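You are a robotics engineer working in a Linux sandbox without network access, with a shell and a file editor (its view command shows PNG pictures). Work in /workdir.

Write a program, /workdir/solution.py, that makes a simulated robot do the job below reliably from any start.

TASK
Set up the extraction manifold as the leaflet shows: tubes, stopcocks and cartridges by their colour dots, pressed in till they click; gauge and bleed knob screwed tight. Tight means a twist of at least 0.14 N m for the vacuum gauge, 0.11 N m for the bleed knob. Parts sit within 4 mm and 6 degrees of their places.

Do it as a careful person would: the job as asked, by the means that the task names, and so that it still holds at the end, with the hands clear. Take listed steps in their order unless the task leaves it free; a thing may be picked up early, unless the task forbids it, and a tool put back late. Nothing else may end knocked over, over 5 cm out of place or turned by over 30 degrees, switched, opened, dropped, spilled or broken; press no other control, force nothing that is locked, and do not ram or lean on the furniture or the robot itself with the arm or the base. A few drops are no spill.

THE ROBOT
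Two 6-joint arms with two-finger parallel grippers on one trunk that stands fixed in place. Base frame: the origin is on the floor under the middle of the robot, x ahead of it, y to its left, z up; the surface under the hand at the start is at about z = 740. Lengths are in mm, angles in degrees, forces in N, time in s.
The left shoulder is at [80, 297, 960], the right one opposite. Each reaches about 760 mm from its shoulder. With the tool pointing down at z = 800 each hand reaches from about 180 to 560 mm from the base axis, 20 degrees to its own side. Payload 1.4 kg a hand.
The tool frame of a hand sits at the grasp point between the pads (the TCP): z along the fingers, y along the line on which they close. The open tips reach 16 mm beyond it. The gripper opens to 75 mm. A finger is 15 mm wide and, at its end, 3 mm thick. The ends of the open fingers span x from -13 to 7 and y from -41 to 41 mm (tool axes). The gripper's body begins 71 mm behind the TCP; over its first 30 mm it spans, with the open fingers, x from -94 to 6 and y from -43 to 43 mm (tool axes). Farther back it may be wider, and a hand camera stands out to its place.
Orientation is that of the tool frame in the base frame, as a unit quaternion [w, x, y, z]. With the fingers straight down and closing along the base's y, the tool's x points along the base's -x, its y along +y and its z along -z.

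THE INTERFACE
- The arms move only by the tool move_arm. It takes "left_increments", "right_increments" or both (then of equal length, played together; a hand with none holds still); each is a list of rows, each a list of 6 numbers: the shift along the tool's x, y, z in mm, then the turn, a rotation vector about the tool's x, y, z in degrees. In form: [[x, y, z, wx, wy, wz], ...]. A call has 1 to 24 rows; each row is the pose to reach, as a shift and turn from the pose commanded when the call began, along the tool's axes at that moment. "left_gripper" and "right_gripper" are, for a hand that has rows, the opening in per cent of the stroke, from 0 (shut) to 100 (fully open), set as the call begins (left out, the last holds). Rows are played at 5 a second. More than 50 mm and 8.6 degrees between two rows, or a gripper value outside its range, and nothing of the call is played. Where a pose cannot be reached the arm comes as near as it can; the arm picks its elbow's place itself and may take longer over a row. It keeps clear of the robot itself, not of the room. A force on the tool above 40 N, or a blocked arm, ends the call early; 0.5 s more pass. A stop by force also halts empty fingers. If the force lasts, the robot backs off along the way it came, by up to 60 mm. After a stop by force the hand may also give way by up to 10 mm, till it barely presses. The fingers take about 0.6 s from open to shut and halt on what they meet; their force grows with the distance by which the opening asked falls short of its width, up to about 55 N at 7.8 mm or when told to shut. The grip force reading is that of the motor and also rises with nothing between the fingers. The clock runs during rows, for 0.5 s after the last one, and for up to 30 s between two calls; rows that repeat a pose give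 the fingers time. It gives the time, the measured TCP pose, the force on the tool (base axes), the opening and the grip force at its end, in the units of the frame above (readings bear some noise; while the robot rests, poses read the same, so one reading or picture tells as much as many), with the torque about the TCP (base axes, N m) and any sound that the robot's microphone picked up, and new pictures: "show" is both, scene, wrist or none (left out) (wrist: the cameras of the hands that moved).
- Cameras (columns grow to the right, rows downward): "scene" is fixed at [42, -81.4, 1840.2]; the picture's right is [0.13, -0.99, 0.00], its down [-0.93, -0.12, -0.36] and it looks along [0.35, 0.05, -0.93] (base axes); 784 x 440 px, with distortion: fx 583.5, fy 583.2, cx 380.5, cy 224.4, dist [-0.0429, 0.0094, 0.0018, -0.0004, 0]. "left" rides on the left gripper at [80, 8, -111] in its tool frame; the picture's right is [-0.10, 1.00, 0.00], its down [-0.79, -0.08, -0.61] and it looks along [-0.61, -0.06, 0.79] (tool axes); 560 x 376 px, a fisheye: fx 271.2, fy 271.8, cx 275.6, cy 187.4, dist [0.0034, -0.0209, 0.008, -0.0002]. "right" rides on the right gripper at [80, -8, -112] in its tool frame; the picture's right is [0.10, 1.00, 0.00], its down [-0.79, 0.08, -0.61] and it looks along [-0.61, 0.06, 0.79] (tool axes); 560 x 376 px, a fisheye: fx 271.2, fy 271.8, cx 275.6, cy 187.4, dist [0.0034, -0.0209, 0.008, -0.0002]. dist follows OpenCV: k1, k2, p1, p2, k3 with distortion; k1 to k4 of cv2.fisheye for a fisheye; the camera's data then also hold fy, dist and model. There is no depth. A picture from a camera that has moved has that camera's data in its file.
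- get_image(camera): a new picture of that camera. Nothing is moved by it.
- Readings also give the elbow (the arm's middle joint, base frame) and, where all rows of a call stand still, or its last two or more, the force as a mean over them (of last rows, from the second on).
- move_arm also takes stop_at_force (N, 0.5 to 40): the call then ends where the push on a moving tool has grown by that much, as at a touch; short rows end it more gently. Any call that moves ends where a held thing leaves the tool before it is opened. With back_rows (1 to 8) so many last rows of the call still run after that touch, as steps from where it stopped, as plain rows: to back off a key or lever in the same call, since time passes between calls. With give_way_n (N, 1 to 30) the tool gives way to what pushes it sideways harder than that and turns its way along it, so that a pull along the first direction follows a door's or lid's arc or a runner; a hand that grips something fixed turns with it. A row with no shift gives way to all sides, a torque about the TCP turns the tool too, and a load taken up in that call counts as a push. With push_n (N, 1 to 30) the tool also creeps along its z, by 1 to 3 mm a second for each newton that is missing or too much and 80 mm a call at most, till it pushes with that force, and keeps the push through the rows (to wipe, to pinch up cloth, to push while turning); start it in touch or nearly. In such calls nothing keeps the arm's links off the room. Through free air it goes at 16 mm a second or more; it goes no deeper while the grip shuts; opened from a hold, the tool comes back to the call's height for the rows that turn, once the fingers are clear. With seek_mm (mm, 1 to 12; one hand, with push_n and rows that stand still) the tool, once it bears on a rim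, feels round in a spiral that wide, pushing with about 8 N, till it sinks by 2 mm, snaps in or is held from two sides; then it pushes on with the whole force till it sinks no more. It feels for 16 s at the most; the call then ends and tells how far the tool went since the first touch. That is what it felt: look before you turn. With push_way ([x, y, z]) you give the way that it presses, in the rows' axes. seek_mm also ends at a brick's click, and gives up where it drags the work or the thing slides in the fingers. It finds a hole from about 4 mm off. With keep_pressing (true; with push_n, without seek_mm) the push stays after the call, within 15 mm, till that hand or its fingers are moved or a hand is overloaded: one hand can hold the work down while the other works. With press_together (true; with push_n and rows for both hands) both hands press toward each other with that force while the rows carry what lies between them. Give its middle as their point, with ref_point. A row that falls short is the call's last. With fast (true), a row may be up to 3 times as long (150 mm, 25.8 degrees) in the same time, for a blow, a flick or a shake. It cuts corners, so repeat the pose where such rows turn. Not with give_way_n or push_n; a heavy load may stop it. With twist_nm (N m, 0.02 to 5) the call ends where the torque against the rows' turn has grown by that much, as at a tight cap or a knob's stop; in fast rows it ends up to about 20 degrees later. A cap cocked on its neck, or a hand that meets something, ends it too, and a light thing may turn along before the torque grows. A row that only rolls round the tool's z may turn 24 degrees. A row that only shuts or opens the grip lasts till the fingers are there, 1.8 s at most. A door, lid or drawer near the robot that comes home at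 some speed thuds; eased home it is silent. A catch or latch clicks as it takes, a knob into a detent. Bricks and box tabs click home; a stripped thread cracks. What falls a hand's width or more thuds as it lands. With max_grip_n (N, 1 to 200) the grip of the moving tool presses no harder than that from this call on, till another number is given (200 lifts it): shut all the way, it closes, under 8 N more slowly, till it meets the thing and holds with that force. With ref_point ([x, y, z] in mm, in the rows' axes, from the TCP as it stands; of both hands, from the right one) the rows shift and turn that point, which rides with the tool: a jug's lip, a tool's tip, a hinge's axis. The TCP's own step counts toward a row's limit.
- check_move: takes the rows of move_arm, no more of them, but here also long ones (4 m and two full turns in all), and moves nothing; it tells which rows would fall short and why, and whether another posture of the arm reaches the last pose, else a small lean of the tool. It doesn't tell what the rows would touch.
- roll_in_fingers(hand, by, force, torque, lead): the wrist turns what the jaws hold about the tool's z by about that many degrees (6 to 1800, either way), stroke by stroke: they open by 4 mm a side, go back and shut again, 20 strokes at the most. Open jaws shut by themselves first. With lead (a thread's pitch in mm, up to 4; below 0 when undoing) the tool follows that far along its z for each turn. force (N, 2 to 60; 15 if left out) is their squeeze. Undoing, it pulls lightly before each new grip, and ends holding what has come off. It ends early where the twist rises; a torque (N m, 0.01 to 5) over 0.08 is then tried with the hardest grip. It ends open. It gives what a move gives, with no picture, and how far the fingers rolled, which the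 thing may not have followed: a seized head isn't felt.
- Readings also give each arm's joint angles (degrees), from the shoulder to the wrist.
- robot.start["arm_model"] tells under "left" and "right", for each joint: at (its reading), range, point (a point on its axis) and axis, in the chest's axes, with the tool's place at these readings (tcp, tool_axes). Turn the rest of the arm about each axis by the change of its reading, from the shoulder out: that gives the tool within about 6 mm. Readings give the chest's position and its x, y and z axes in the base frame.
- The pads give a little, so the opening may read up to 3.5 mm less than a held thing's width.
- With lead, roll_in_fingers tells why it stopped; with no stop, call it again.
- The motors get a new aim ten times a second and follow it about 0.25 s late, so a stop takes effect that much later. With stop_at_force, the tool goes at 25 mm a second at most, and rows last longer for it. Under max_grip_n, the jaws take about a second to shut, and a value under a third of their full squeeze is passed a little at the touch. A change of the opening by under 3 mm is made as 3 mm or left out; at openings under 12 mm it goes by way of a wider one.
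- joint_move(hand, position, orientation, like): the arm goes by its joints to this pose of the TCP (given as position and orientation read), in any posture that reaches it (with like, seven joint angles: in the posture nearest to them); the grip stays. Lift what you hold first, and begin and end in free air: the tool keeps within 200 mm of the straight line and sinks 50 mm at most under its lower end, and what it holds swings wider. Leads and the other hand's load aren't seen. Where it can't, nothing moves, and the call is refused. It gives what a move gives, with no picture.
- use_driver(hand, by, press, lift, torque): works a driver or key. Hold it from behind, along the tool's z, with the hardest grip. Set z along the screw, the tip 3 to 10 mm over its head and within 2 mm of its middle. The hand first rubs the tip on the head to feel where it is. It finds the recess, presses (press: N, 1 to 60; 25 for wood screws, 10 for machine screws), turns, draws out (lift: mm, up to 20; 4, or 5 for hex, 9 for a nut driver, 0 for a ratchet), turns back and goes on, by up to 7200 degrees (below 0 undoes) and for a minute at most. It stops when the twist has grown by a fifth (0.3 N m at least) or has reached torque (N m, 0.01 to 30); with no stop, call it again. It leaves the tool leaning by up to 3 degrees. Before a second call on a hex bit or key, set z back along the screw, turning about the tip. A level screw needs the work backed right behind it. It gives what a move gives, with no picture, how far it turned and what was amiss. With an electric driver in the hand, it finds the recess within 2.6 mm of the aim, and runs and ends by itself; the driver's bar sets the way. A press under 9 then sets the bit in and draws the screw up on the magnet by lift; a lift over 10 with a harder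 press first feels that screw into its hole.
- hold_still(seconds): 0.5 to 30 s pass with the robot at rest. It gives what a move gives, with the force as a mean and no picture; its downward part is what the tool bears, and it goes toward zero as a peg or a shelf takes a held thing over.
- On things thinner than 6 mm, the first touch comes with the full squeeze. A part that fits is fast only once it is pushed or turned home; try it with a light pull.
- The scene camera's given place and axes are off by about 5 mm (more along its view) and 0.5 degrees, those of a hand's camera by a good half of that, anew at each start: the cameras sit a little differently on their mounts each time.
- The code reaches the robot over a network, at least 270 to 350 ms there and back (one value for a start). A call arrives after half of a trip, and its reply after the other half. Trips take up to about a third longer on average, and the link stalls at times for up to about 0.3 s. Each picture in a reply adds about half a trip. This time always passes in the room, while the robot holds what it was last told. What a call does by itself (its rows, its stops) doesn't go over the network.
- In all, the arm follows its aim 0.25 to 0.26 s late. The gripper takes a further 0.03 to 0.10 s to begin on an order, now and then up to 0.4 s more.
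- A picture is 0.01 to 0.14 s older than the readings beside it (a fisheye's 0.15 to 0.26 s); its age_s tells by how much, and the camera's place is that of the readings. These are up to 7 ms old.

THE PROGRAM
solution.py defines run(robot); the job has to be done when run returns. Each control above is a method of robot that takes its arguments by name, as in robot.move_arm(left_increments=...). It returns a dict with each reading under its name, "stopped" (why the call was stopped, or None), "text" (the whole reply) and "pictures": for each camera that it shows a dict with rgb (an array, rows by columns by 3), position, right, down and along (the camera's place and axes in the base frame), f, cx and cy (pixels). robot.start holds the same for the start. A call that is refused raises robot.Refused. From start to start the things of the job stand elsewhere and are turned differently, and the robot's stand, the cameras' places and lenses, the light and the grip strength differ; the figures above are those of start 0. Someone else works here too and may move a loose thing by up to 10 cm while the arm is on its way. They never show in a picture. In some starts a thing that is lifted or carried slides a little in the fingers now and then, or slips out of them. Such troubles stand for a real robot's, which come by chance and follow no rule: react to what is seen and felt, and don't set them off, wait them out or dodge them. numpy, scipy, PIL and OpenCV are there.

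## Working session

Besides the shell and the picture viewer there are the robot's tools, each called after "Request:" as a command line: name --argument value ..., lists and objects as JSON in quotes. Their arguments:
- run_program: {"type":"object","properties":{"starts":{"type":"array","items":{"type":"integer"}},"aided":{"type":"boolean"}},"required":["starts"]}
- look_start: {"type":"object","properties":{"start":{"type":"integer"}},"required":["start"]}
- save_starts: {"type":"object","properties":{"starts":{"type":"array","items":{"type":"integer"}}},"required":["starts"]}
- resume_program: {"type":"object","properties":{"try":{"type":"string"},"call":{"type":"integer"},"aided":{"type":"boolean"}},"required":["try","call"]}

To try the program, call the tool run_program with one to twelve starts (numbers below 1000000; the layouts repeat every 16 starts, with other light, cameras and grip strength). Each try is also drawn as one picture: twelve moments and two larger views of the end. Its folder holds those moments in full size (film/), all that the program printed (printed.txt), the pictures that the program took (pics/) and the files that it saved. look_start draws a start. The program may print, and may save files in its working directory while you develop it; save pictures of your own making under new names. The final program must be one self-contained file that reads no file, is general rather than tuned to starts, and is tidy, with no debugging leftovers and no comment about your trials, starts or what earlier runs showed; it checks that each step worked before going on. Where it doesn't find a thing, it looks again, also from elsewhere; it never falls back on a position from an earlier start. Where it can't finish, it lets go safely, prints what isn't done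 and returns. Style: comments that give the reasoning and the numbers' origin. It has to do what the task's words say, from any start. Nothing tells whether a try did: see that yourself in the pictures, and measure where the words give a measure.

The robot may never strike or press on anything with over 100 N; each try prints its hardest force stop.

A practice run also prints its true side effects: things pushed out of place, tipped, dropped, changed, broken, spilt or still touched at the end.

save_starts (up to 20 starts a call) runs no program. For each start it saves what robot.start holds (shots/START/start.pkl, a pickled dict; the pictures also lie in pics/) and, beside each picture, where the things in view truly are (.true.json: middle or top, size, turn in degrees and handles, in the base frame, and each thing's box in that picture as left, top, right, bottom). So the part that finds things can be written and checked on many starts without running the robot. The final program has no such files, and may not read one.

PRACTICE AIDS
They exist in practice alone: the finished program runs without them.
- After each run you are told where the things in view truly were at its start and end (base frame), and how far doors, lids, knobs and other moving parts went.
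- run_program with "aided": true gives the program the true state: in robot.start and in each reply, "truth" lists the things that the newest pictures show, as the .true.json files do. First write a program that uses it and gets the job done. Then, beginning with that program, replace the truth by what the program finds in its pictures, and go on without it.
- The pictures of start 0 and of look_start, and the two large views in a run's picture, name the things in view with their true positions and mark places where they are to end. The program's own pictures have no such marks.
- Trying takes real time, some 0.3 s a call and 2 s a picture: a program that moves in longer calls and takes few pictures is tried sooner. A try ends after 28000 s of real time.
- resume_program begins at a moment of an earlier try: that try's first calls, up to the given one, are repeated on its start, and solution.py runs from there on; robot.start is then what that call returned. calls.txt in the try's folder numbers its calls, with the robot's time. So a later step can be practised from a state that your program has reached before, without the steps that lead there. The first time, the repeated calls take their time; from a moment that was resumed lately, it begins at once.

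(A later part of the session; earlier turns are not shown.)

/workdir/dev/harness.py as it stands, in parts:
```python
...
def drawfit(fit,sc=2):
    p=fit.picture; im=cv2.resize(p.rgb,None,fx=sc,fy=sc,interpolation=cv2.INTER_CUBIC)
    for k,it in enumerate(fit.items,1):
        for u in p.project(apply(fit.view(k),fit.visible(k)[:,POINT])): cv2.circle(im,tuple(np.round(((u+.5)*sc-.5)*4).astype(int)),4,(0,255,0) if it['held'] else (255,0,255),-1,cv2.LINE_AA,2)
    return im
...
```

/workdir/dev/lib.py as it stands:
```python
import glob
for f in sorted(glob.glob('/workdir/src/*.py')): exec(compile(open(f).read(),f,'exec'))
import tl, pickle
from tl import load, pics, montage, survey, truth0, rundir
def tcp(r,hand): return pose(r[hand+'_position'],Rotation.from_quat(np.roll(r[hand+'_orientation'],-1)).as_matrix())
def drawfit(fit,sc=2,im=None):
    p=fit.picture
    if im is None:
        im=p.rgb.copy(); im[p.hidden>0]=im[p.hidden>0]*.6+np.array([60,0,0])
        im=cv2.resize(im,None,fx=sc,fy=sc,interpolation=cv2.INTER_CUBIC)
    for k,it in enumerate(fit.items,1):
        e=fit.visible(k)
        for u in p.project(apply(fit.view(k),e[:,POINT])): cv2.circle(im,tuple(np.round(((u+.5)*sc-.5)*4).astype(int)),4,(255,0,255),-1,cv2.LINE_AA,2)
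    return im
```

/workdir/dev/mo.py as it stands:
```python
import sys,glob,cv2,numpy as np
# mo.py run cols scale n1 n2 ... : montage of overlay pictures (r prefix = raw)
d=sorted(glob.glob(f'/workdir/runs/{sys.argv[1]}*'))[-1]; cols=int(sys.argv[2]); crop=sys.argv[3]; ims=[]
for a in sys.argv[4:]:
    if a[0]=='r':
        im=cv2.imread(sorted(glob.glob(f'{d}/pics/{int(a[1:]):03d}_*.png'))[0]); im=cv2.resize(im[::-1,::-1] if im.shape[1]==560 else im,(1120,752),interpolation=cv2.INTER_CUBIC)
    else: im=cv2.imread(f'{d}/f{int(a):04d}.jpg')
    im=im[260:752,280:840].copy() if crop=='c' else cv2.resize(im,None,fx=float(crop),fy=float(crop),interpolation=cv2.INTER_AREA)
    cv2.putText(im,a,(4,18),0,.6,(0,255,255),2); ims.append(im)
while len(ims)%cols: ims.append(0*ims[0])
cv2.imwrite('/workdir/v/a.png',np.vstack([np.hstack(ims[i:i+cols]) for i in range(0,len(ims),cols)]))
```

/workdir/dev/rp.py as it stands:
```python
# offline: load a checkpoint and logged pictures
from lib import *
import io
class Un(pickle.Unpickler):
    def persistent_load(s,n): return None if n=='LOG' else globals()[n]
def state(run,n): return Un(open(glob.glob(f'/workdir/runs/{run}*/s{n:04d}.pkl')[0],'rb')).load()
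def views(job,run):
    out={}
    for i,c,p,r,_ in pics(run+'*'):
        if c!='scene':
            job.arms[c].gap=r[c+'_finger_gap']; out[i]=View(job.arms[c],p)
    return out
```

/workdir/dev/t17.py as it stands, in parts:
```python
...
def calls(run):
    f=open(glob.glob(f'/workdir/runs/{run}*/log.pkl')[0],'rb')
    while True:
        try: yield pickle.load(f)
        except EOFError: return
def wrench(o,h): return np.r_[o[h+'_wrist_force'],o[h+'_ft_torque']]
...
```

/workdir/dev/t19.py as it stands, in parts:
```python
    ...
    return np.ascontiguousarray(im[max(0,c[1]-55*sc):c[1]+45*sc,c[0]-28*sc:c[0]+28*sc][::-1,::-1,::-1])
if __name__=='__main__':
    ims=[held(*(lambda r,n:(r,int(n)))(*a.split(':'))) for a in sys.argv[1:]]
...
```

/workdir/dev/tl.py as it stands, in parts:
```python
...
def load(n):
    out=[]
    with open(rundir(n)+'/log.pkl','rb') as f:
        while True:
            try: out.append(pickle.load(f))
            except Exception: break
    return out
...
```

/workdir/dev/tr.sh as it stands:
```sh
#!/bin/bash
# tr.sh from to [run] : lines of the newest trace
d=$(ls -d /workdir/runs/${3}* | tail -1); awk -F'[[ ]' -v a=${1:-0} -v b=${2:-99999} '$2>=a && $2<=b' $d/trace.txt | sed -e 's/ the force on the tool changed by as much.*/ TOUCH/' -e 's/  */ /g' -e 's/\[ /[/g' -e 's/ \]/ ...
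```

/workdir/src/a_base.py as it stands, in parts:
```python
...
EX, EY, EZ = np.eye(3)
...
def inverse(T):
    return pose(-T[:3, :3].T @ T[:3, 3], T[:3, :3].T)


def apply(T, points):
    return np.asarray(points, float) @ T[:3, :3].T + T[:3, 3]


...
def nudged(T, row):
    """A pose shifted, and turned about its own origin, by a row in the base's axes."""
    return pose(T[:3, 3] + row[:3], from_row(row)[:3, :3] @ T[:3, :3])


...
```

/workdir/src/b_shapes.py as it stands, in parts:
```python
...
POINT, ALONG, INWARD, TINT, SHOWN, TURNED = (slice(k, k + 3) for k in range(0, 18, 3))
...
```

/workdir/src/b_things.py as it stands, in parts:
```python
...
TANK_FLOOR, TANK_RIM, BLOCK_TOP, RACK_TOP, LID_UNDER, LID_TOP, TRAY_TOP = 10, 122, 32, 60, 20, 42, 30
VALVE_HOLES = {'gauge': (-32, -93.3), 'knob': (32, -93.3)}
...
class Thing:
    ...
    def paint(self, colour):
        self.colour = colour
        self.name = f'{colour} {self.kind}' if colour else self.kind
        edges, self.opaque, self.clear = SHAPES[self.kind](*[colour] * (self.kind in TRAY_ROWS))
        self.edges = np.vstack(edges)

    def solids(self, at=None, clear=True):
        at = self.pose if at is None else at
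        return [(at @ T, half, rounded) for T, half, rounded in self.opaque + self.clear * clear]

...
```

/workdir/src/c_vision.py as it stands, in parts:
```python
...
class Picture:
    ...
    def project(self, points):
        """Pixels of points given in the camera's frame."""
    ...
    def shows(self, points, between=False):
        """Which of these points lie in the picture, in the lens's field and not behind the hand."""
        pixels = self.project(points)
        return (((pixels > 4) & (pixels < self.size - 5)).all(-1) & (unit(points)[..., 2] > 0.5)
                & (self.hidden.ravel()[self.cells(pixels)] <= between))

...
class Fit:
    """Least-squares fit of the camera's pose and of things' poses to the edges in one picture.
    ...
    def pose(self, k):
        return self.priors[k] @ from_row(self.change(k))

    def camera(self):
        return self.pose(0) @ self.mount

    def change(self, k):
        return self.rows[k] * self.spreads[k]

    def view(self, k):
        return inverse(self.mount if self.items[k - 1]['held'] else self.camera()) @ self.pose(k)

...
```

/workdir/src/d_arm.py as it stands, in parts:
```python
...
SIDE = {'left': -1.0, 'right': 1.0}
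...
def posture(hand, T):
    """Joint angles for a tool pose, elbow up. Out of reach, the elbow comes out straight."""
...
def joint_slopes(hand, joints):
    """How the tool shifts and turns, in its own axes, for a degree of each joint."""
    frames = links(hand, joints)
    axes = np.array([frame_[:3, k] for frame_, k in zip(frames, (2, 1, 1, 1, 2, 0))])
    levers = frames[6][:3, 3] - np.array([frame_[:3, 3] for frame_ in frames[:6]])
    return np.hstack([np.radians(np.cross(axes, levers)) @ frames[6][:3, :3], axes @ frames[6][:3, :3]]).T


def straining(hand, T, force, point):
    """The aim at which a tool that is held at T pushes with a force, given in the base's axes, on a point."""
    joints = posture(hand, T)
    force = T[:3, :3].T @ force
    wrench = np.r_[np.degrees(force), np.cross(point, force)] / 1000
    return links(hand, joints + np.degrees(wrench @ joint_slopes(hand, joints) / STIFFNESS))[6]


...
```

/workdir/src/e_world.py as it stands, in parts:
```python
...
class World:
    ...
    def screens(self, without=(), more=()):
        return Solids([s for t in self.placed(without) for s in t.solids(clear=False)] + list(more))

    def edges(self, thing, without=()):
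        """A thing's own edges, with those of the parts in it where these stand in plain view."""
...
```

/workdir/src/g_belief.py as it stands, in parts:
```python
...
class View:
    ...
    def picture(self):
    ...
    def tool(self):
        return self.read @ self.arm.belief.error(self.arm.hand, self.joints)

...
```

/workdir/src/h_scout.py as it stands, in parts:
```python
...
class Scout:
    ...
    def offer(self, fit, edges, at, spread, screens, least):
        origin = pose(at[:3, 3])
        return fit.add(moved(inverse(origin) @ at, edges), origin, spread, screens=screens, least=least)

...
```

```bash
cd /workdir; W=230 dev/tr.sh 270 400 020
```

```text
[270 205s] STEP red cartridge left (20, 45, 6) 80 40
[271 210s] r 23 d [-139.8 -377.4 40.3] err [1.1 0.6 -0.7] 0.4 at [277.1 -556.8 976.] F [-0.4 1. -1.3] T [2 -3 -1] gap 16.4 
[272 214s] l 19 d [57.7 -309.5 -104.2] err [-0.9 0.1 0.8] 0.3 at [331.2 248.8 871.3] F [-1. 0.4 -0.7] T [0 1 0] gap 17.5 
[273 215s] l 4 d [0.9 0.1 -34.6] err [-0.2 0.1 1.1] 0.5 at [331.9 248.9 836.6] F [-0.2 0.1 1.4] T [-2 1 -2] gap 26.5 {open: 27.0}
[274 217s] look l d [-0.5 -0.4 -0.3 -0.1 -0. -0.1] lid:95/82 tank:50/78 rack:78/55 tray:265/87
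[275 218s] l 5 d [-0. 0.2 -24.7] err [-0. -0.4 -0.1] 0.0 at [332. 248.5 812.4] F [0.8 0.5 0.4] T [2 2 -1] gap 26.5 
[276 220s] l 5 d [0.1 1.2 -19.] err [-0.1 0.7 -1.1] 0.2 at [332. 249.6 793.4] F [0.5 0.2 -0.1] T [-1 3 2] gap 26.5 {stop_at_force: 10}
[277 222s] l 1 d [0.1 -0.1 0.2] err [0. 0.6 -0.9] 0.2 at [332.1 249.5 793.6] F [0. -0.2 0.1] T [0 -2 1] gap 17.1 {max_grip_n: 200, open: 0.0}
[278 225s] l 6 d [-0.9 -0.8 39.9] err [-0.7 -0.7 -1.1] 0.1 at [331.4 248.9 833.5] F [-0.1 0. -1.3] T [0 -3 1] gap 17.1 
[279 228s] l 5 d [-0.4 0.4 70.2] err [-0.1 0.6 0.2] 0.2 at [331.3 249.4 903.7] F [-1.8 -1. -0.3] T [5 2 3] gap 17.1 
[280 234s] l 14 d [69.4 -249.7 83.3] err [0.2 -0.7 0.5] 0.5 at [399.7 2.8 984.9] F [-1.3 1.1 0.3] T [-1 -2 3] gap 16.9 
[281 235s] look l d [0.8 0.6 -0.3 -0.1 -0. -0.2] lid:207/84 tank:50/91 stand:78/100 leaflet:42/79 red_cartridge:27/64 HELD [0.2 -0.2 -0. 0.2 -0.6 -0.1]
[282 240s] l 5 d [0.6 -0.9 -14.5] err [-0.4 0. 0.] 0.3 at [399.6 3.1 970.6] F [0.7 -1.1 0.3] T [-2 3 -3] gap 16.9 
[283 242s] look l d [0. -0.7 -0. 0. 0.1 0.] lid:203/85 tank:54/93 stand:78/100 leaflet:41/79 red_cartridge:27/64 HELD [0.2 -0. 0.1 -0.1 -0.4 0.1]
[284 245s] l 2 d [0.9 0.2 -5.1] err [-0.1 -0.2 -1.3] 0.4 at [400. 2.9 965.8] F [1. -1.7 -0.7] T [2 4 1] gap 16.9 
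[285 247s] l 1 d [-0.6 0.7 -1.2] err [-0.7 0.6 -0.] 0.3 at [399.4 3.6 964.6] F [1.3 -1. 1.1] T [-3 2 -2] gap 16.9 
[286 252s] l 7 d [0.8 0. -4.5] err [0. 0.6 9.4] 0.4 at [400.2 3.6 960.1] F [-0.1 1. -0.4] T [0 2 -3] gap 16.9 {stop_at_force: 6} stopped in row 6 (left hand): TOUCH
[286 252s] off [-0.6 -0.1 5.4 0.3 0.1 0.3]
[287 254s] look l d [-0.1 -1.1 -0.1 0. 0.1 0.1] lid:194/84 tank:54/92 stand:77/99 leaflet:39/75 red_cartridge:31/76 HELD [-0.2 0.3 0.1 -0.5 -0.8 0.2]
[287 254s] CHECKPOINT 
[288 259s] l 8 d [-3.2 1. -9.] err [21.7 -18.1 13.6] 7.6 at [396.2 3.6 951.3] F [2.3 -1.2 18.1] T [-11 -10 1] gap 16.9 {stop_at_force: 35} heard: snap
[289 261s] look l d [-5.1 1.8 -1.8 -0.1 -0.6 -0.2] lid:175/83 tank:55/93 stand:77/99 leaflet:36/67 red_cartridge:23/55 HELD [0.2 -0. -0.2 0.4 0. -0.1]
[290 266s] l 2 d [3.7 -1.1 2.3] err [3.7 -1.1 2.3] 0.7 at [403.9 0.7 957.] F [-2.7 1.1 2.5] T [-9 -1 1] gap 16.7 
[290 266s] off [0.5 3.5 2.6 -0.6 -0.7 -0.1]
[291 267s] look l d [4.4 -1.2 1.1 0.1 0.4 0.2] lid:187/83 tank:55/95 stand:78/100 leaflet:39/75 red_cartridge:24/65 HELD [0.2 -0.1 -0.2 0.4 0. -0.1]
[291 267s] off [0.9 -1.1 0.3 -1.1 -0.6 -0.2]
[292 270s] l 1 d [-0.8 1.3 -1.5] err [2.8 0.2 1.] 0.3 at [399.6 3.9 953.2] F [-0.5 -0.5 0.4] T [2 -3 1] gap 24.8 {open: 25.0}
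[293 271s] l 4 d [-1.7 -0.4 30.1] err [-1.5 -0.4 0.] 0.3 at [398.1 3.4 983.2] F [-1.2 1.1 -0.5] T [-2 1 0] gap 24.8 
[294 272s] look l d [0.3 0.6 0.5 0. 0. -0.1] lid:216/83 tank:54/92 stand:78/100 leaflet:46/75
[294 272s] CHECKPOINT 
[294 273s] STEP yellow cartridge right (-30, 45, 6) 270 10
[295 276s] l 4 d [12.8 -13. 28.4] err [-1.3 0.2 -1.5] 0.4 at [412.1 -8.9 1010.6] F [-1.3 0.2 -0.3] T [-2 1 -6] gap 24.8 
[296 280s] l 23 d [-14.9 478.6 -16.2] err [-2.9 -1.5 -0.7] 0.5 at [399.5 465.2 997.6] F [0.4 0.8 -0.8] T [2 -4 -1] gap 24.8 
[297 282s] l 12 d [-127.1 90.1 -22.6] err [-1.7 -1.5 -0.9] 0.3 at [274.4 555.9 975.7] F [-0.6 -0.1 -0.2] T [1 2 -3] gap 24.8 
[298 287s] r 23 d [153.6 255. 17.3] err [0.7 -0.3 -0.6] 0.3 at [429.4 -300.3 989.5] F [-1.2 -0.2 -0.9] T [0 -2 3] gap 16.4 
[299 291s] r 23 d [-157.5 371.6 29.7] err [1.5 -0.9 -0.2] 0.4 at [272.6 69.5 1014.7] F [0.5 -0.1 0.5] T [-1 2 2] gap 16.4 
[300 291s] r 1 d [-0.5 0.9 1.] err [1.9 -0.6 0.8] 0.6 at [272.1 70.4 1015.6] F [0.1 1.3 0.6] T [-2 2 5] gap 16.4 
[301 293s] r 11 d [50.5 97.2 -177.5] err [0.5 -0.4 1.7] 0.4 at [324. 164.7 836.6] F [-0.6 -2.8 0.] T [-3 -5 0] gap 27.4 {open: 27.0}
[302 295s] look r d [-4.2 0.1 1. 0.2 -0.3 -0.1] tray:198/83 tank:58/98 stand:24/100
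[303 296s] r 4 d [2.1 -0.6 -22.1] err [-0.7 -0.8 -0.6] 0.6 at [322.9 164.5 811.3] F [-0.4 -1.3 -0.2] T [2 -4 3] gap 27.4 
[304 297s] r 5 d [1.2 1.3 -16.4] err [0.6 0.2 1.1] 0.3 at [324.2 165.4 794.9] F [0.1 -0.3 0.8] T [-2 -1 -1] gap 27.4 {stop_at_force: 10}
[305 299s] r 1 d [0.1 0.1 -1.1] err [0.7 0.3 -0.] 0.3 at [324.4 165.6 793.8] F [0.3 2.6 1.6] T [3 7 -2] gap 14.6 {max_grip_n: 200, open: 0.0}
[306 302s] r 6 d [0.2 -0.9 37.8] err [-0. -0.2 -3.3] 0.3 at [324.3 165.4 831.5] F [0.3 -1.2 -0.7] T [1 2 2] gap 14.6 
[307 308s] r 11 d [-52.4 -96. 175.6] err [0.7 1.5 -1.7] 0.3 at [271.7 72.9 1009.8] F [0. 1.6 -0.5] T [3 3 1] gap 14.6 
[308 315s] r 23 d [27. -100.2 -43.] err [-0.3 -1.6 0.5] 0.3 at [298.2 -27.9 971.6] F [0.7 2. 0.4] T [-1 0 2] gap 14.6 
[309 323s] r 23 d [69.5 -18.5 36.4] err [-1.1 -2.4 0.9] 0.4 at [370.5 -46.9 1014.8] F [-1.6 -0.1 -1.3] T [-3 -2 0] gap 14.6 
[310 326s] r 8 d [17.3 -7. 6.8] err [-0.8 -1.9 0.8] 0.3 at [387.9 -54.4 1022.] F [0.1 -0.6 0.5] T [4 0 -3] gap 14.6 
[311 329s] r 4 d [15.9 12.9 -35.1] err [-1.6 -1.6 0.6] 0.2 at [403.9 -41.4 986.8] F [-1.9 -0.8 -0.4] T [-1 -1 0] gap 14.6 
[312 331s] look r d [-0.8 -0.1 0.9 -0.3 -0.2 0.1] tank:33/100 lid:87/75 tray:71/89 stand:68/97 leaflet:38/100 yellow_cartridge:8/50 HELD [-0.1 0.1 -0.4 0.2 0.3 0.1]
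[313 336s] r 5 d [3.2 3.4 -11.8] err [1.4 1. 1.6] 0.2 at [406.5 -38.5 973.5] F [0.2 0.2 0.1] T [4 -2 0] gap 14.6 
[314 337s] look r d [0.1 -0.2 0.3 0. -0.1 0.] tank:33/100 lid:79/73 tray:61/87 stand:73/100 leaflet:37/100 HELD? 7 0.44
[315 341s] r 3 d [-0.2 -0.9 -6.4] err [0.8 -0. -1.4] 0.5 at [405.9 -39.4 966.9] F [0.5 -1. -0.3] T [-1 3 2] gap 14.6 
[316 343s] r 1 d [-1. 0.3 -2.3] err [-0.2 0.3 -1.2] 0.1 at [404.9 -39.1 964.6] F [1.2 1.1 -0.2] T [-4 0 0] gap 14.6 
[317 348s] r 7 d [0. 0.4 -2.3] err [-0.2 0.7 10.5] 1.1 at [404.9 -38.8 962.4] F [-3. -0.5 0.4] T [3 2 -4] gap 14.6 {stop_at_force: 6} stopped in row 6 (right hand): TOUCH
[317 348s] off [0. 1.6 6.6 1.1 -0.1 0.1]
[318 350s] look r d [-0. -0.1 -0.2 0.1 -0. 0.] tank:33/100 lid:81/76 tray:58/88 stand:74/100 leaflet:37/100 HELD? 7 0.47
[318 350s] CHECKPOINT 
[319 407s] r 3 d [-4.4 2.5 -8.7] err [-4.7 2.5 -8.7] 3.4 at [400.2 -36.6 954.2] F [2.7 -6.9 12.4] T [-21 -13 0] gap 14.6 {push_n: 10, seek_mm: 5, push_way: [-0.5010423696564895, 0.017317256094696396, 0.8652494764230491]} the right
[319 407s] 21, -0.13, 0.0]
[319 407s] off [-1.3 6.2 -1.5 2.8 -3. -0.1]
[320 409s] look r d [0.3 2.3 -1.2 -0.3 0.3 0.] tank:33/100 tray:75/95 lid:76/75 stand:78/100 leaflet:35/100 yellow_cartridge:8/50 HELD [-0.1 0.2 -0.5 0.3 0.3 0.1]
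[320 409s] off [0.5 5.6 -0. 3.2 -3.1 -0.2]
[321 420s] r 8 d [-9.4 15. 3.4] err [20.5 -6.6 -22.3] 9.0 at [393.2 -22.2 959.3] F [9.8 -7. 3.7] T [-26 -55 4] gap 13.9 {stop_at_force: 35}
[322 423s] look r d [-3.8 1.9 -0.7 -0.3 -0.4 0.] tray:168/90 tank:32/91 stand:70/99 leaflet:35/100 yellow_cartridge:8/50 HELD [-1. -0.2 -0.5 -0.1 -0.4 -0.1]
[323 430s] r 2 d [5.9 1.5 -4.8] err [5.9 1.5 -4.8] 1.8 at [400.7 -23.2 953.] F [3.2 -3.2 6.8] T [-13 -19 2] gap 13.7 
[323 430s] off [1.5 25.7 -1.8 11.5 -2.2 -0.5]
[324 432s] look r d [2.6 -2.2 0.6 0.2 0.2 -0.1] tray:146/87 tank:34/97 stand:78/100 leaflet:34/100 HELD? 3 0.21
[324 432s] off [-1. 28.2 -0.6 11.7 -2. -0.2]
[325 437s] r 1 d [-5.2 -0.8 -3.8] err [0.7 0.5 -8.7] 1.4 at [392.9 -22.2 950.3] F [2.2 1.4 1.4] T [4 -6 2] gap 24.8 {open: 25.0}
[326 441s] r 4 d [-3.3 -2.9 23.1] err [-3.5 -2.9 -7.1] 2.1 at [389.3 -24.8 973.2] F [1.5 0.7 -0.7] T [4 1 -2] gap 24.8 
[327 442s] look r d [-0.5 -1.6 0.8 0.2 -0. 0.] tray:165/90 tank:13/100 stand:40/91 leaflet:34/100
[327 443s] CHECKPOINT 
[327 443s] STEP green cartridge right (45, 70, 4) 160 120
[328 452s] r 4 d [-4.2 -1.5 32.3] err [-4.7 -1.5 -3.] 2.0 at [382.8 -26.5 1004.] F [-1.6 -0.7 -0.4] T [-2 -4 1] gap 24.7 
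[329 456s] r 23 d [-73.4 115.1 -37.5] err [-5.7 -2.2 -1.1] 1.4 at [306.8 89.5 961.8] F [0.1 -0.5 -0.5] T [-1 0 -5] gap 24.7 
[330 458s] r 12 d [-17.7 49.4 16.] err [-5.6 -1.7 -2.8] 1.5 at [289.7 138.5 974.9] F [0.1 -1.3 0.2] T [4 2 -4] gap 24.7 
[331 459s] r 8 d [34.6 65.1 -116.3] err [-3.6 -2. -0.] 0.9 at [325.6 201.7 857.6] F [-0.1 -0.7 0.9] T [-1 0 0] gap 27.7 {open: 27.0}
[332 461s] look r d [1.7 2. 0.2 -0.2 0.2 -0.2] tray:155/85
[333 462s] r 4 d [4.5 2.1 -22.9] err [-1.5 -0.3 -0.7] 0.5 at [328.4 203.4 834.] F [0.4 0.1 0.3] T [-5 2 1] gap 27.7 
[334 463s] r 5 d [1. 1.5 -18.] err [-0.3 1. -0.5] 0.2 at [329.5 204.7 816.1] F [-0.1 -0.5 1.5] T [-3 -4 3] gap 27.7 {stop_at_force: 10}
[335 465s] r 1 d [0.1 0.2 -0.2] err [-0.2 1.2 -0.7] 0.1 at [329.6 204.9 815.9] F [-0.9 -1.2 0.4] T [1 0 -2] gap 18.4 {max_grip_n: 200, open: 0.0}
[336 467s] r 6 d [1.5 -1. 39.8] err [1.2 -0.5 -1.7] 0.2 at [330.8 204.4 855.2] F [-0.4 0.6 -0.6] T [3 -1 0] gap 18.4 
[337 473s] r 11 d [-50.4 -97. 178.3] err [0.1 1. 0.2] 0.4 at [279.8 110.2 1035.4] F [0.6 1.3 0.] T [0 0 0] gap 18.4 
[338 478s] r 12 d [90.3 -206.5 37.1] err [-0.9 -0.3 -0.2] 0.2 at [369.7 -94.4 1077.] F [0.4 0.5 0.2] T [0 1 0] gap 18.4 
[339 481s] r 6 d [35.6 22.5 -68.1] err [-0.3 -1.6 1.8] 0.3 at [405.2 -72.5 1008.9] F [-0.8 -0.2 0.7] T [-5 6 4] gap 18.4 
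[340 483s] look r d [0.3 0.3 -0.2 -0.1 -0. -0.] tray:200/81 green_cartridge:26/53 HELD [0.1 0.3 -0.3 -0.2 0.2 0.3]
[341 489s] r 6 d [0.9 2.3 -16.7] err [0. 0.7 -0.4] 0.2 at [405.9 -70.4 992.6] F [-0.1 0. 0.3] T [-1 0 2] gap 18.4 
[342 490s] look r d [-0.1 -0.8 0.5 0.1 -0. 0.] tray:192/78 green_cartridge:29/59 HELD [-0.1 0.3 -0.2 0.1 -0.3 0.]
[343 494s] r 2 d [-1.3 -0.8 -4.8] err [-0.3 -0.7 -1.7] 0.3 at [405.6 -71.7 987.7] F [1. -0.1 1.] T [-2 0 0] gap 18.4 
[344 497s] r 1 d [0.5 0.3 -0.2] err [0.2 -0.4 0.6] 0.3 at [406.1 -71.4 987.6] F [0.1 0.3 0.6] T [2 4 -3] gap 18.4 
[345 504s] r 8 d [4.8 4.7 -7.7] err [5.1 4.3 7.] 1.7 at [410.9 -66.8 979.9] F [-1.1 0.5 4.8] T [-3 8 0] gap 18.4 {stop_at_force: 6}
[345 504s] off [-8.4 2.2 3. 0.4 1.6 0.]
[346 506s] look r d [-0.8 0.1 -0.4 -0. -0.1 0.1] tray:185/76 HELD? 20 0.44
[346 506s] CHECKPOINT 
[347 521s] r 8 d [-15.2 -8.3 -17.] err [58.5 40.3 39.5] 18.1 at [396. -74.8 964.1] F [2.7 1.3 20.8] T [8 -22 -3] gap 18.4 {stop_at_force: 35} heard: snap
[348 523s] look r d [0. 0. -0. -0. 0. -0.] HELD? 22 0.44
```

View /workdir/runs/020_start1/film.png

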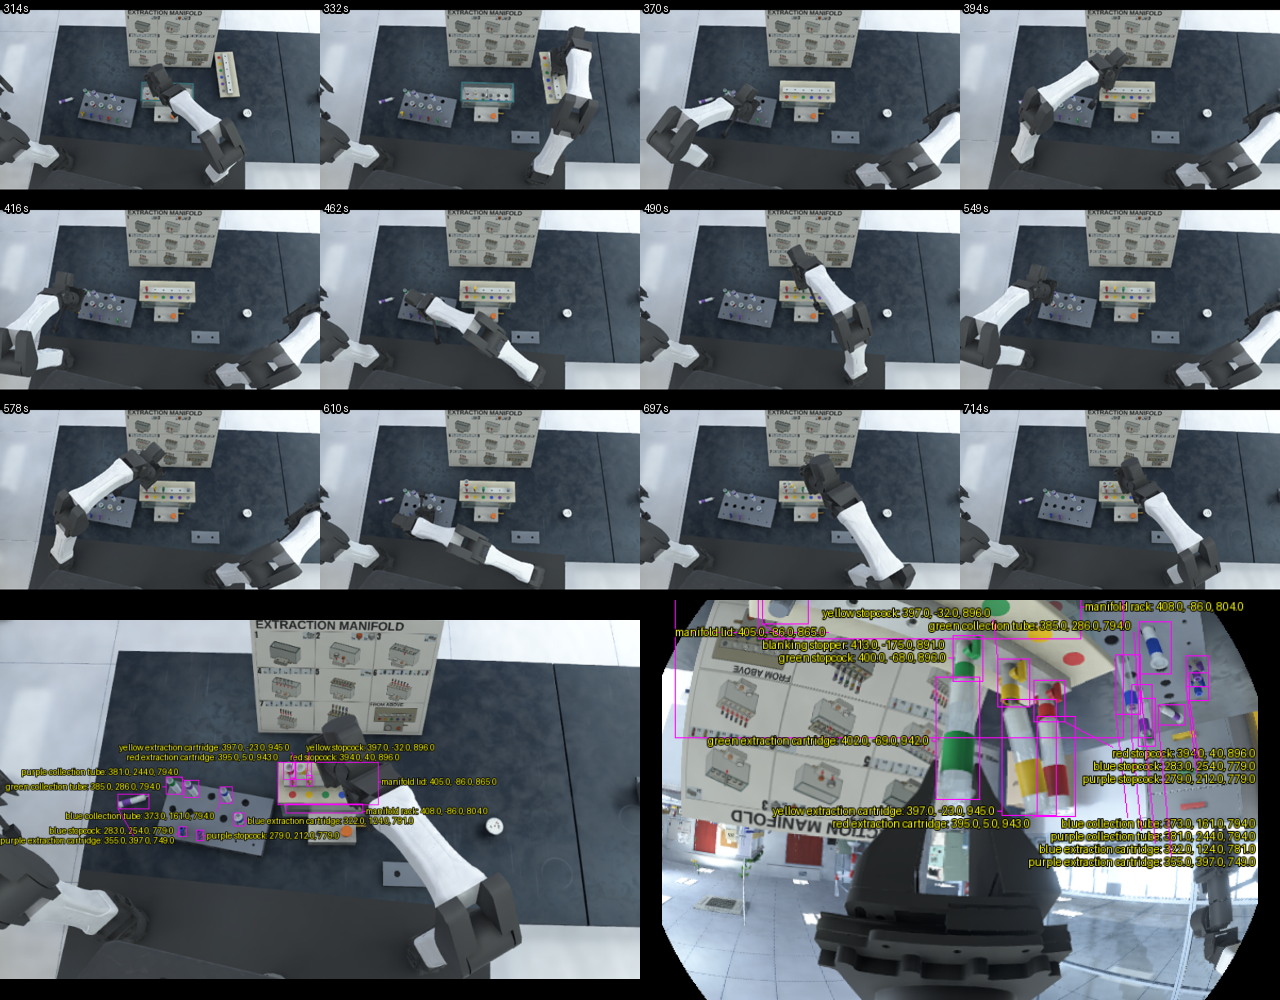

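```bash
cd /workdir/dev; cat > t22.py <<'EOF'
from t17 import *
from rp import state
for n,name,kw,o in calls('020'):
    if n==319: print([l for l in o['text'].split('\n') if not l.startswith(('left','chest'))])
    if n in(317,319,321,323,325,326,345,347): print(n,o['time'],o['right_joint angles'],wrench(o,'right'),np.array(kw['right_increments'][-1]))
    if n==319:
        T=tcp(o,'right'); j=state('020',318); p=j.arms['right'].hold[:3,3]; print(p)
        A=straining('right',T,-25*EZ,p); print(posture('right',A)-posture('right',T),A[:3,3]-T[:3,3])
EOF
python t22.py; python mo.py 020 3 c 283 287 291 314 318 320 342 346 348
```

```text
317 640.9 [21.2, 28.8, 0.0, 82.9, 65.1, 60.1, 98.2] [-3.   -0.5   0.4   0.03  0.02 -0.04] [-6.53  0.33 11.06 -0.08 -0.09  0.04]
['time: 659.2', 'right_position: [397.9, -35.2, 951.9]', 'right_orientation: [-0.206, 0.589, 0.76, 0.182]', 'right_wrist_force: [2.7, -6.9, 12.4]', 'right_mean force: [0.39, -2.69, 8.24]', 'right_ft_torque: [-0.21, -0.13, 0.0]', 'right_finger_gap: 14.6', 'right_finger_force: 57.3', 'right_joint angles: [21.4, 26.0, 0.0, 90.1, 57.3, 58.7, 98.8]', 'right_elbow: [186.1, -249.9, 1197.1]', "right joints allow a turn about the tool's z of: [10.0, -220.0]", 'the right tool went since the first touch: [-2.7, 1.4, -3.4]']
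319 659.2 [21.4, 26.0, 0.0, 90.1, 57.3, 58.7, 98.8] [ 2.7  -6.9  12.4  -0.21 -0.13  0.  ] [0. 0. 0. 0. 0. 0.]
[-23.27  -0.07  45.37]
[  0.     1.41   1.13   4.42 -18.14  -0.11] [-29.94  21.66  28.56]
321 662.5 [21.0, 27.8, 0.0, 92.2, 55.2, 48.1, 99.4] [ 9.8  -7.    3.7  -0.26 -0.55  0.04] [ 38.09 -23.43  -7.72   8.02  17.23   4.46]
323 664.4 [21.2, 28.2, 0.0, 92.1, 53.4, 49.1, 99.5] [ 3.2  -3.2   6.8  -0.13 -0.19  0.02] [-22.32  19.72   4.08  -4.92  -6.83  -2.79]
325 666.3 [21.4, 28.6, 0.0, 92.2, 54.8, 49.2, 99.5] [ 2.2   1.4   1.4   0.04 -0.06  0.02] [0. 0. 0. 0. 0. 0.]
326 668.0 [21.5, 27.2, 0.0, 88.1, 61.9, 50.5, 99.7] [ 1.5   0.7  -0.7   0.04  0.01 -0.02] [ 19.69  -0.77 -22.89  -0.14   0.05  -0.09]
345 707.5 [33.6, 2.7, 0.0, 110.7, 21.0, 90.2, 0.7] [-1.1   0.5   4.8  -0.03  0.08  0.  ] [10.29  0.43 10.54 -0.04  0.28  0.03]
347 713.0 [33.8, 3.5, 0.0, 110.9, 25.6, 90.3, 0.6] [ 2.7   1.3  20.8   0.08 -0.22 -0.03] [ 93.03  -0.12 -21.35   0.    22.09   0.03]
```

View /workdir/v/a.png

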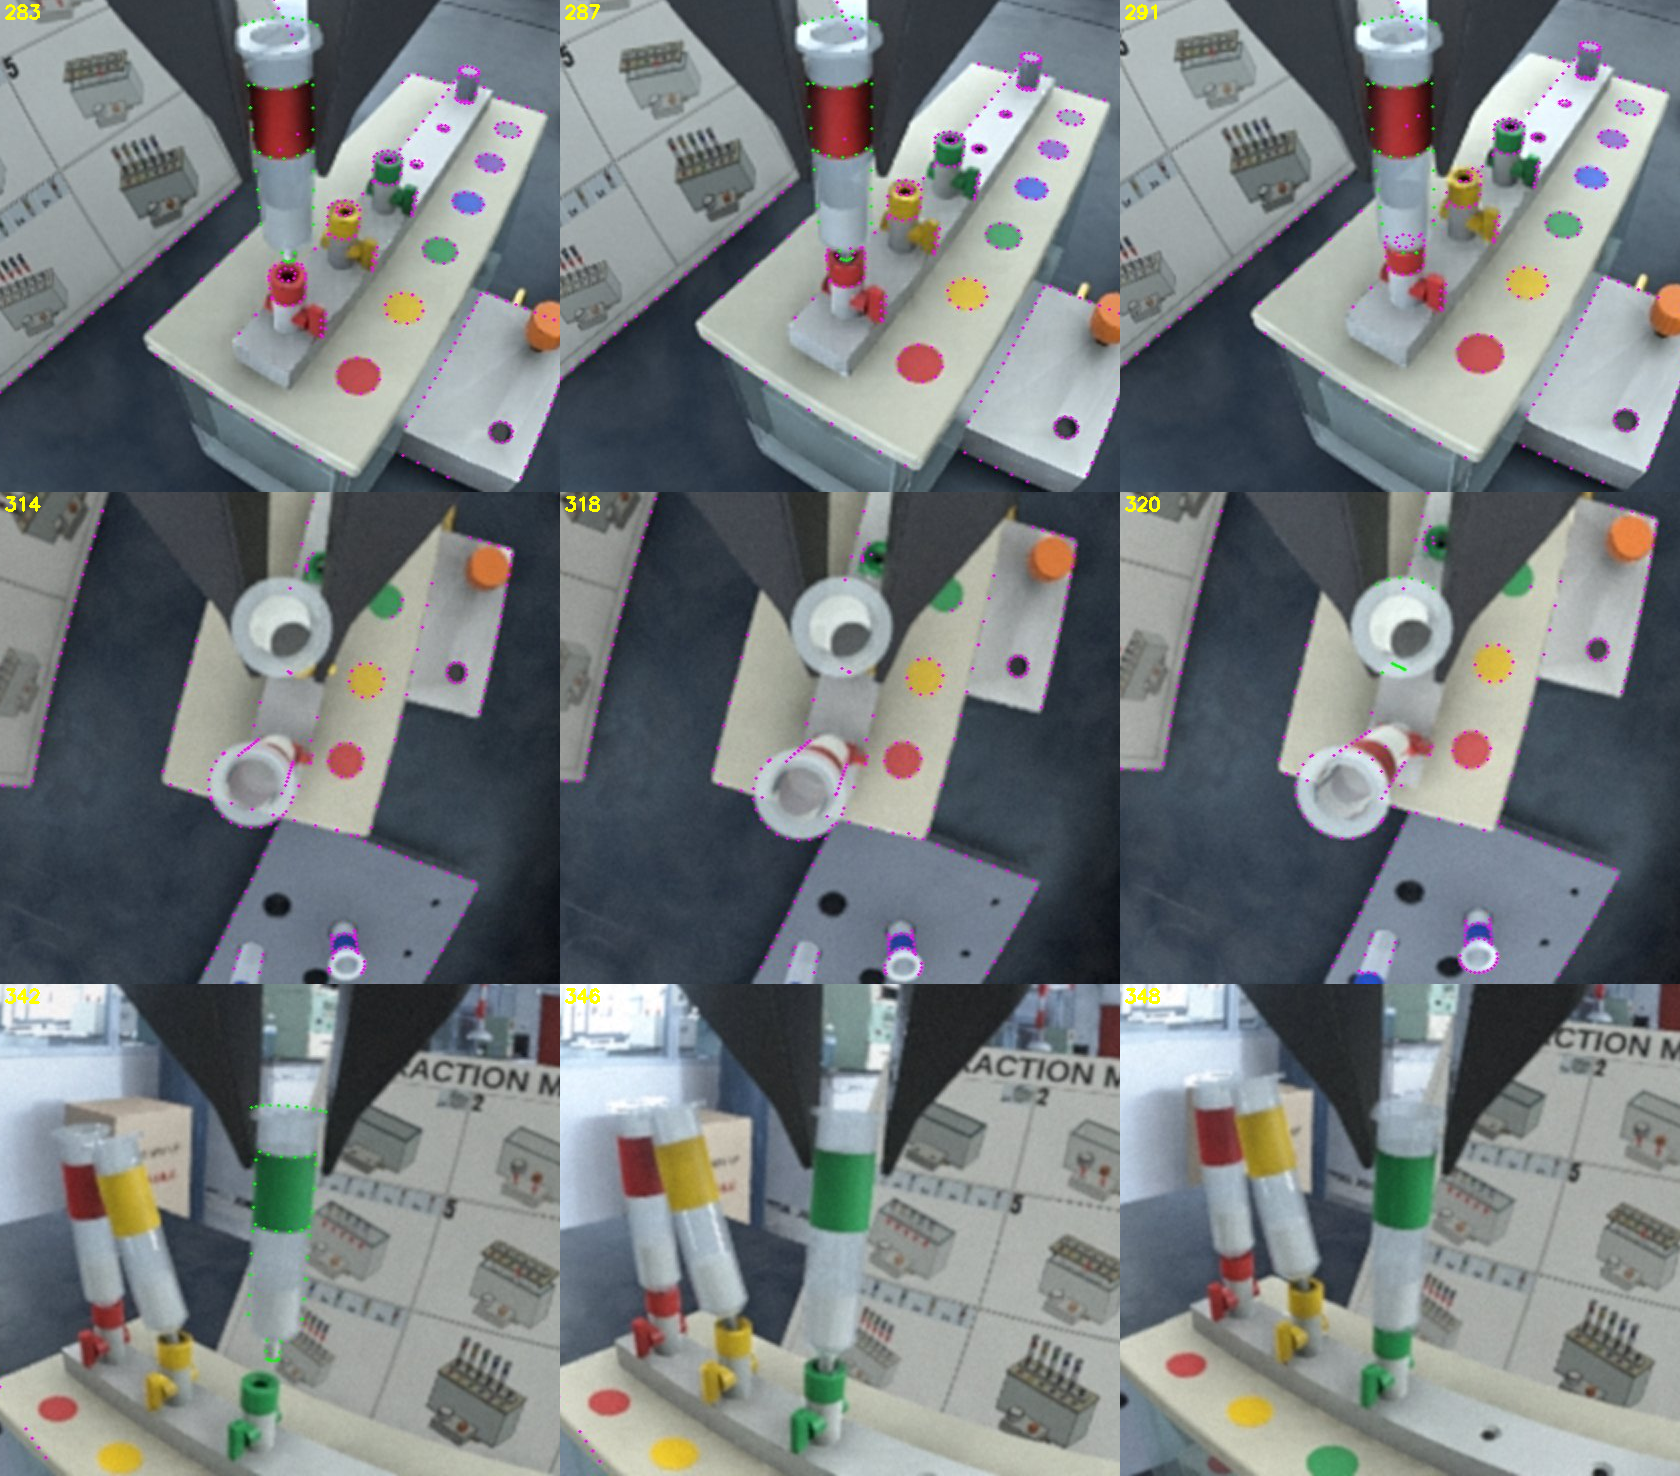

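```bash
cd /workdir; python - <<'EOF'
p='src/d_arm.py'; s=open(p).read()
s=s.replace('''    axes = np.array([frame_[:3, k] for frame_, k in zip(frames, (2, 1, 1, 1, 2, 0))])
''','''    axes = np.array([frame_[:3, k] for frame_, k in zip(frames, (2, 1, 1, 1, 2, 0))])
    axes[[0, 4, 5]] *= SIDE[hand] * np.array([[1], [-1], [1]])
''')
open(p,'w').write(s)
EOF
cd dev; cat > t23.py <<'EOF'
from rp import *
import sys
def dbg(run,ck,n,name,sc=2):
    job=state(run,ck); w=job.world
    for t in w.things: t.paint(t.colour)
    v=views(job,run)[n]; t=next(t for t in w.things if t.name==name); p=v.picture(); tool=v.tool()
    pts=apply(inverse(v.camera())@t.pose,t.edges[:,POINT]); print('shown',p.shows(pts).mean())
    fit=Fit(p,tool,v.arm.mount,[2,2,2,.5,.5,.5]); scr=w.screens(more=v.load.solids(tool@v.hold,False) if v.load else ())
    k=job.offer(fit,w.edges(t),t.pose,[.4,.4,.2,.1,.1,.3],scr,0.1); print(k,fit.last['count'],fit.last['share'],fit.change(0).round(1))
    im=drawfit(fit,sc)
    pts=fit.last['matches'][0][np.abs(fit.last['misses'])<1]
    for u in p.project(apply(fit.view(1),pts)): cv2.circle(im,tuple(np.round(((u+.5)*sc-.5)*4).astype(int)),5,(0,255,0),-1,cv2.LINE_AA,2)
    return im[::-1,::-1,::-1]
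if __name__=='__main__':
    cv2.imwrite('/workdir/v/a.png',dbg(sys.argv[1],int(sys.argv[2]),int(sys.argv[3]),sys.argv[4]))
EOF
python t23.py 020 346 346 lid
```

```text
shown 0.4691780821917808
1 65 0.2801724137931034 [-0.7  4.7 -2.5 -0.9  0.5  0.9]
```

View /workdir/v/a.png

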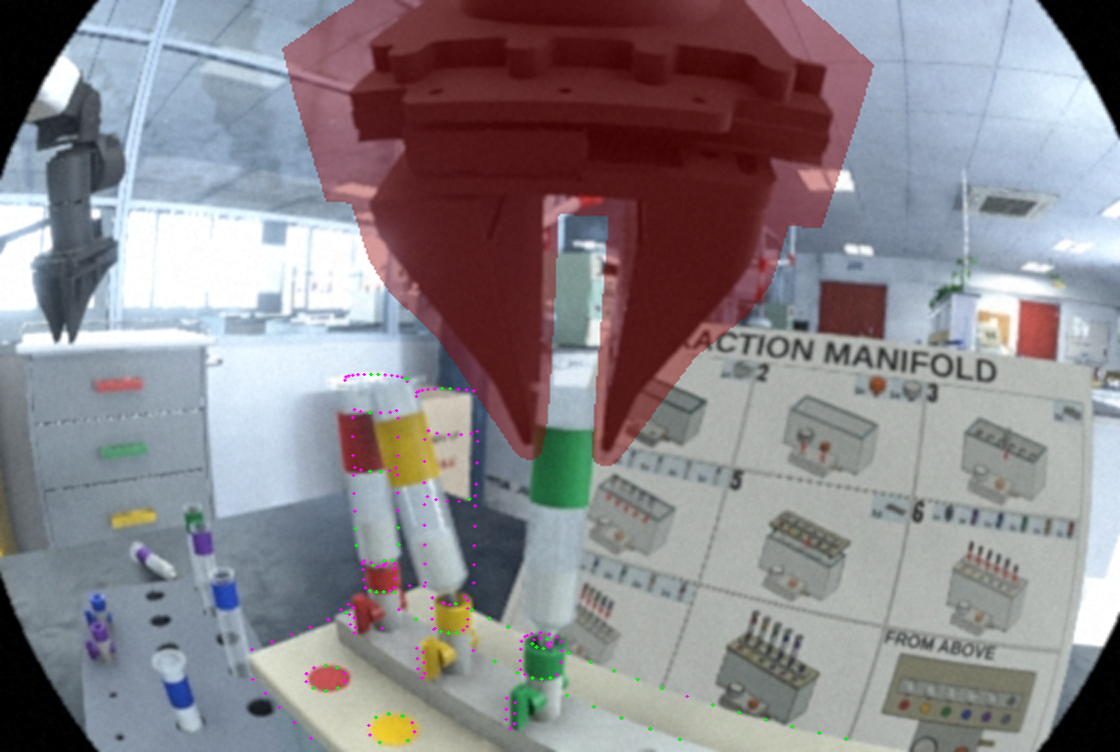

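```bash
cd /workdir/dev; cat > t24.py <<'EOF'
from rp import *
np.set_printoptions(precision=2,suppress=True)
ims=[]
for run,ck,ns in (('020',318,(314,318)),('020',287,(287,)),('019',215,(215,)),('019',192,(192,)),('019',264,(264,)),('019',241,(241,))):
  job=state(run,ck); w=job.world
  for t in w.things: t.paint(t.colour)
  V=views(job,run)
  for n in ns:
    v=V[n]; p=v.picture(); fit=Fit(p,v.tool(),v.arm.mount,[2,2,2,.5,.5,.5]); 
    for t in (w.lid,w.tank): job.offer(fit,t.edges,t.pose,[.2,.2,.2,.1,.1,.1],w.screens(),0.3)
    for t in (w.knob,w.gauge):
        at=w.tank.pose@pose((*VALVE_HOLES[t.kind],BLOCK_TOP-(2 if t is w.knob else 10)))
        k=job.offer(fit,t.edges,at,[2,2,4,2,2,0],None,0.3)
        if k: print(run,n,t.name,fit.last['count'],round(fit.last['share'],2),(inverse(w.tank.pose)@nudged(at,fit.change(k)))[:3,3]-(*VALVE_HOLES[t.kind],BLOCK_TOP),fit.change(k)[3:],np.sqrt(np.diag(fit.covariance))[6*k:6*k+3]*fit.spreads[k][:3])
    c=(p.project(apply(inverse(fit.camera())@w.tank.pose,(32,-93,45)))*5).astype(int); im=drawfit(fit,5)
    im=np.pad(im,((200,200),(200,200),(0,0))); c=np.clip(c,0,[2800,1880]); ims.append(im[c[1]:c[1]+400,c[0]:c[0]+400][::-1,::-1,::-1])
cv2.imwrite('/workdir/v/a.png',np.vstack([np.hstack(ims[:4]),np.hstack(ims[3:7])]))
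EOF
python t24.py; W=200 ./tr.sh 60 80 017
```

```text
020 314 knob 24 0.75 [ 0.84 -0.37 -1.47] [ 0.05 -0.15 -0.  ] [1.08 1.2  3.13]
020 318 knob 26 0.81 [ 1.02 -0.41 -1.28] [-0.07  0.01 -0.  ] [1.06 1.19 3.13]
019 264 knob 19 0.79 [-0.48 -0.18 -2.18] [-0.05  0.04  0.  ] [0.76 1.2  2.95]
[60 98s] r 3 d [-2.1 1.9 -13.5] err [-0.2 0.4 -0.3] 0.3 at [349.7 -396.1 787.7] F [-0.4 0.5 -0.3] T [-1 -1 -1] gap 41.9 
[61 99s] r 5 d [0.3 -1. -17.5] err [0.1 -0.5 0.1] 0.3 at [349.9 -397. 770.2] F [0.6 0.4 0.6] T [-3 0 -1] gap 41.9 {stop_at_force: 10}
[62 100s] r 1 d [-0.1 0.2 -0.3] err [-0. -0.3 -0.2] 0.2 at [349.8 -396.8 769.9] F [-0.2 0.8 1.2] T [4 1 -1] gap 24.3 {max_grip_n: 200, open: 0.0}
[63 102s] r 4 d [0.5 -0.9 27.9] err [0.6 -1. -2.1] 0.1 at [350.4 -397.8 797.8] F [-0.3 0.3 -0.9] T [1 0 -4] gap 24.3 
[64 105s] r 4 d [-18.9 6.4 34.] err [1. -0.2 -1.] 0.1 at [331.5 -391.3 831.8] F [1.8 -0.1 -0.6] T [1 -6 -4] gap 24.3 
[65 112s] r 23 d [-2.8 247.5 105.2] err [-0.6 0.3 0.1] 0.2 at [324.2 -140.6 935.8] F [0.7 1.3 -0.4] T [5 -1 0] gap 24.3 
[66 114s] r 4 d [-7.2 14.2 5.1] err [-0.5 0.2 -0.9] 0.3 at [316.8 -126.5 940.8] F [0.6 -0.1 -0.2] T [2 0 -2] gap 24.3 
[67 116s] r 7 d [-0.3 0.3 -116.9] err [-0.9 -0.3 2.] 0.4 at [316.4 -127. 823.7] F [0.5 0.6 0.9] T [-2 3 -1] gap 24.3 
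[68 117s] look r d [1.5 -0.9 1.2 -0.1 0.1 0.] tank:107/96 stand:32/91 leaflet:29/97 HELD? 0 0.0
[69 119s] r 3 d [0.9 1. -14.5] err [1. -0.5 -0.6] 0.0 at [318. -127.3 808.1] F [-0.5 -0.7 0.5] T [-6 0 2] gap 24.3 
[70 121s] r 1 d [-1.1 0.5 -0.2] err [-0.1 0. -0.8] 0.1 at [316.9 -126.8 807.9] F [0.2 -0.6 -1.] T [3 -2 0] gap 24.3 
[71 122s] look r d [1.2 -0.5 0.6 -0. 0. 0.1] tank:91/93 stand:31/94 leaflet:27/100 HELD? 0 0.0
[72 123s] r 1 d [-0.9 -0. -1.9] err [-0.2 -0.5 0.5] 0.3 at [316.9 -127.3 805.7] F [-0.2 -0.4 -0.7] T [2 1 0] gap 24.3 
[73 125s] r 1 d [-0.2 0.2 -0.5] err [-0.4 -0.3 0.] 0.4 at [316.6 -127.1 805.2] F [-0.1 -0.3 -0.3] T [1 -2 2] gap 24.3 
[74 126s] r 1 d [0.1 0.6 -1.2] err [-0.3 0.3 -1.2] 0.3 at [316.8 -126.5 804.] F [0.4 0.2 -1.1] T [-1 4 -4] gap 24.3 
[75 128s] r 6 d [0.5 -0.6 -1.7] err [0.1 -0.6 13.6] 0.2 at [317.3 -127.1 802.3] F [0.5 1.6 1.1] T [-5 7 -5] gap 24.3 {stop_at_force: 6} stopped in row 3 (right hand): TOUCH
[75 128s] off [-0.5 0. 10.6 -0.1 0.1 0.2]
[76 129s] look r d [0. 0.1 -0.3 -0. 0. 0.] tank:90/98 stand:30/91 leaflet:24/96 HELD? 0 0.0
[76 129s] CHECKPOINT 
[77 130s] r 1 d [-0.1 -0.8 0.1] err [0. 0. 0.] 0.1 at [317.1 -127.1 802.6] F [0.2 -0.6 0.2] T [2 0 0] gap 31.3 {open: 31.0}
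[78 131s] r 4 d [-0.2 -0.3 28.2] err [-0.2 0.2 -1.7] 0.2 at [317. -127. 830.9] F [0.4 -0.1 -0.1] T [2 0 -2] gap 31.3 
[79 132s] look r d [-0.1 0. 0.3 0. 0. 0.] tank:110/99 stand:33/97 leaflet:31/97
[79 132s] CHECKPOINT 
[79 132s] STEP rack (right, (90, 15), 0, 0)
[80 134s] r 7 d [0.7 -2.5 118.9] err [0.4 -0.9 -0.5] 0.1 at [317.4 -127.5 950.2] F [-0.3 0. -1.1] T [-1 -2 0] gap 31.3 
```

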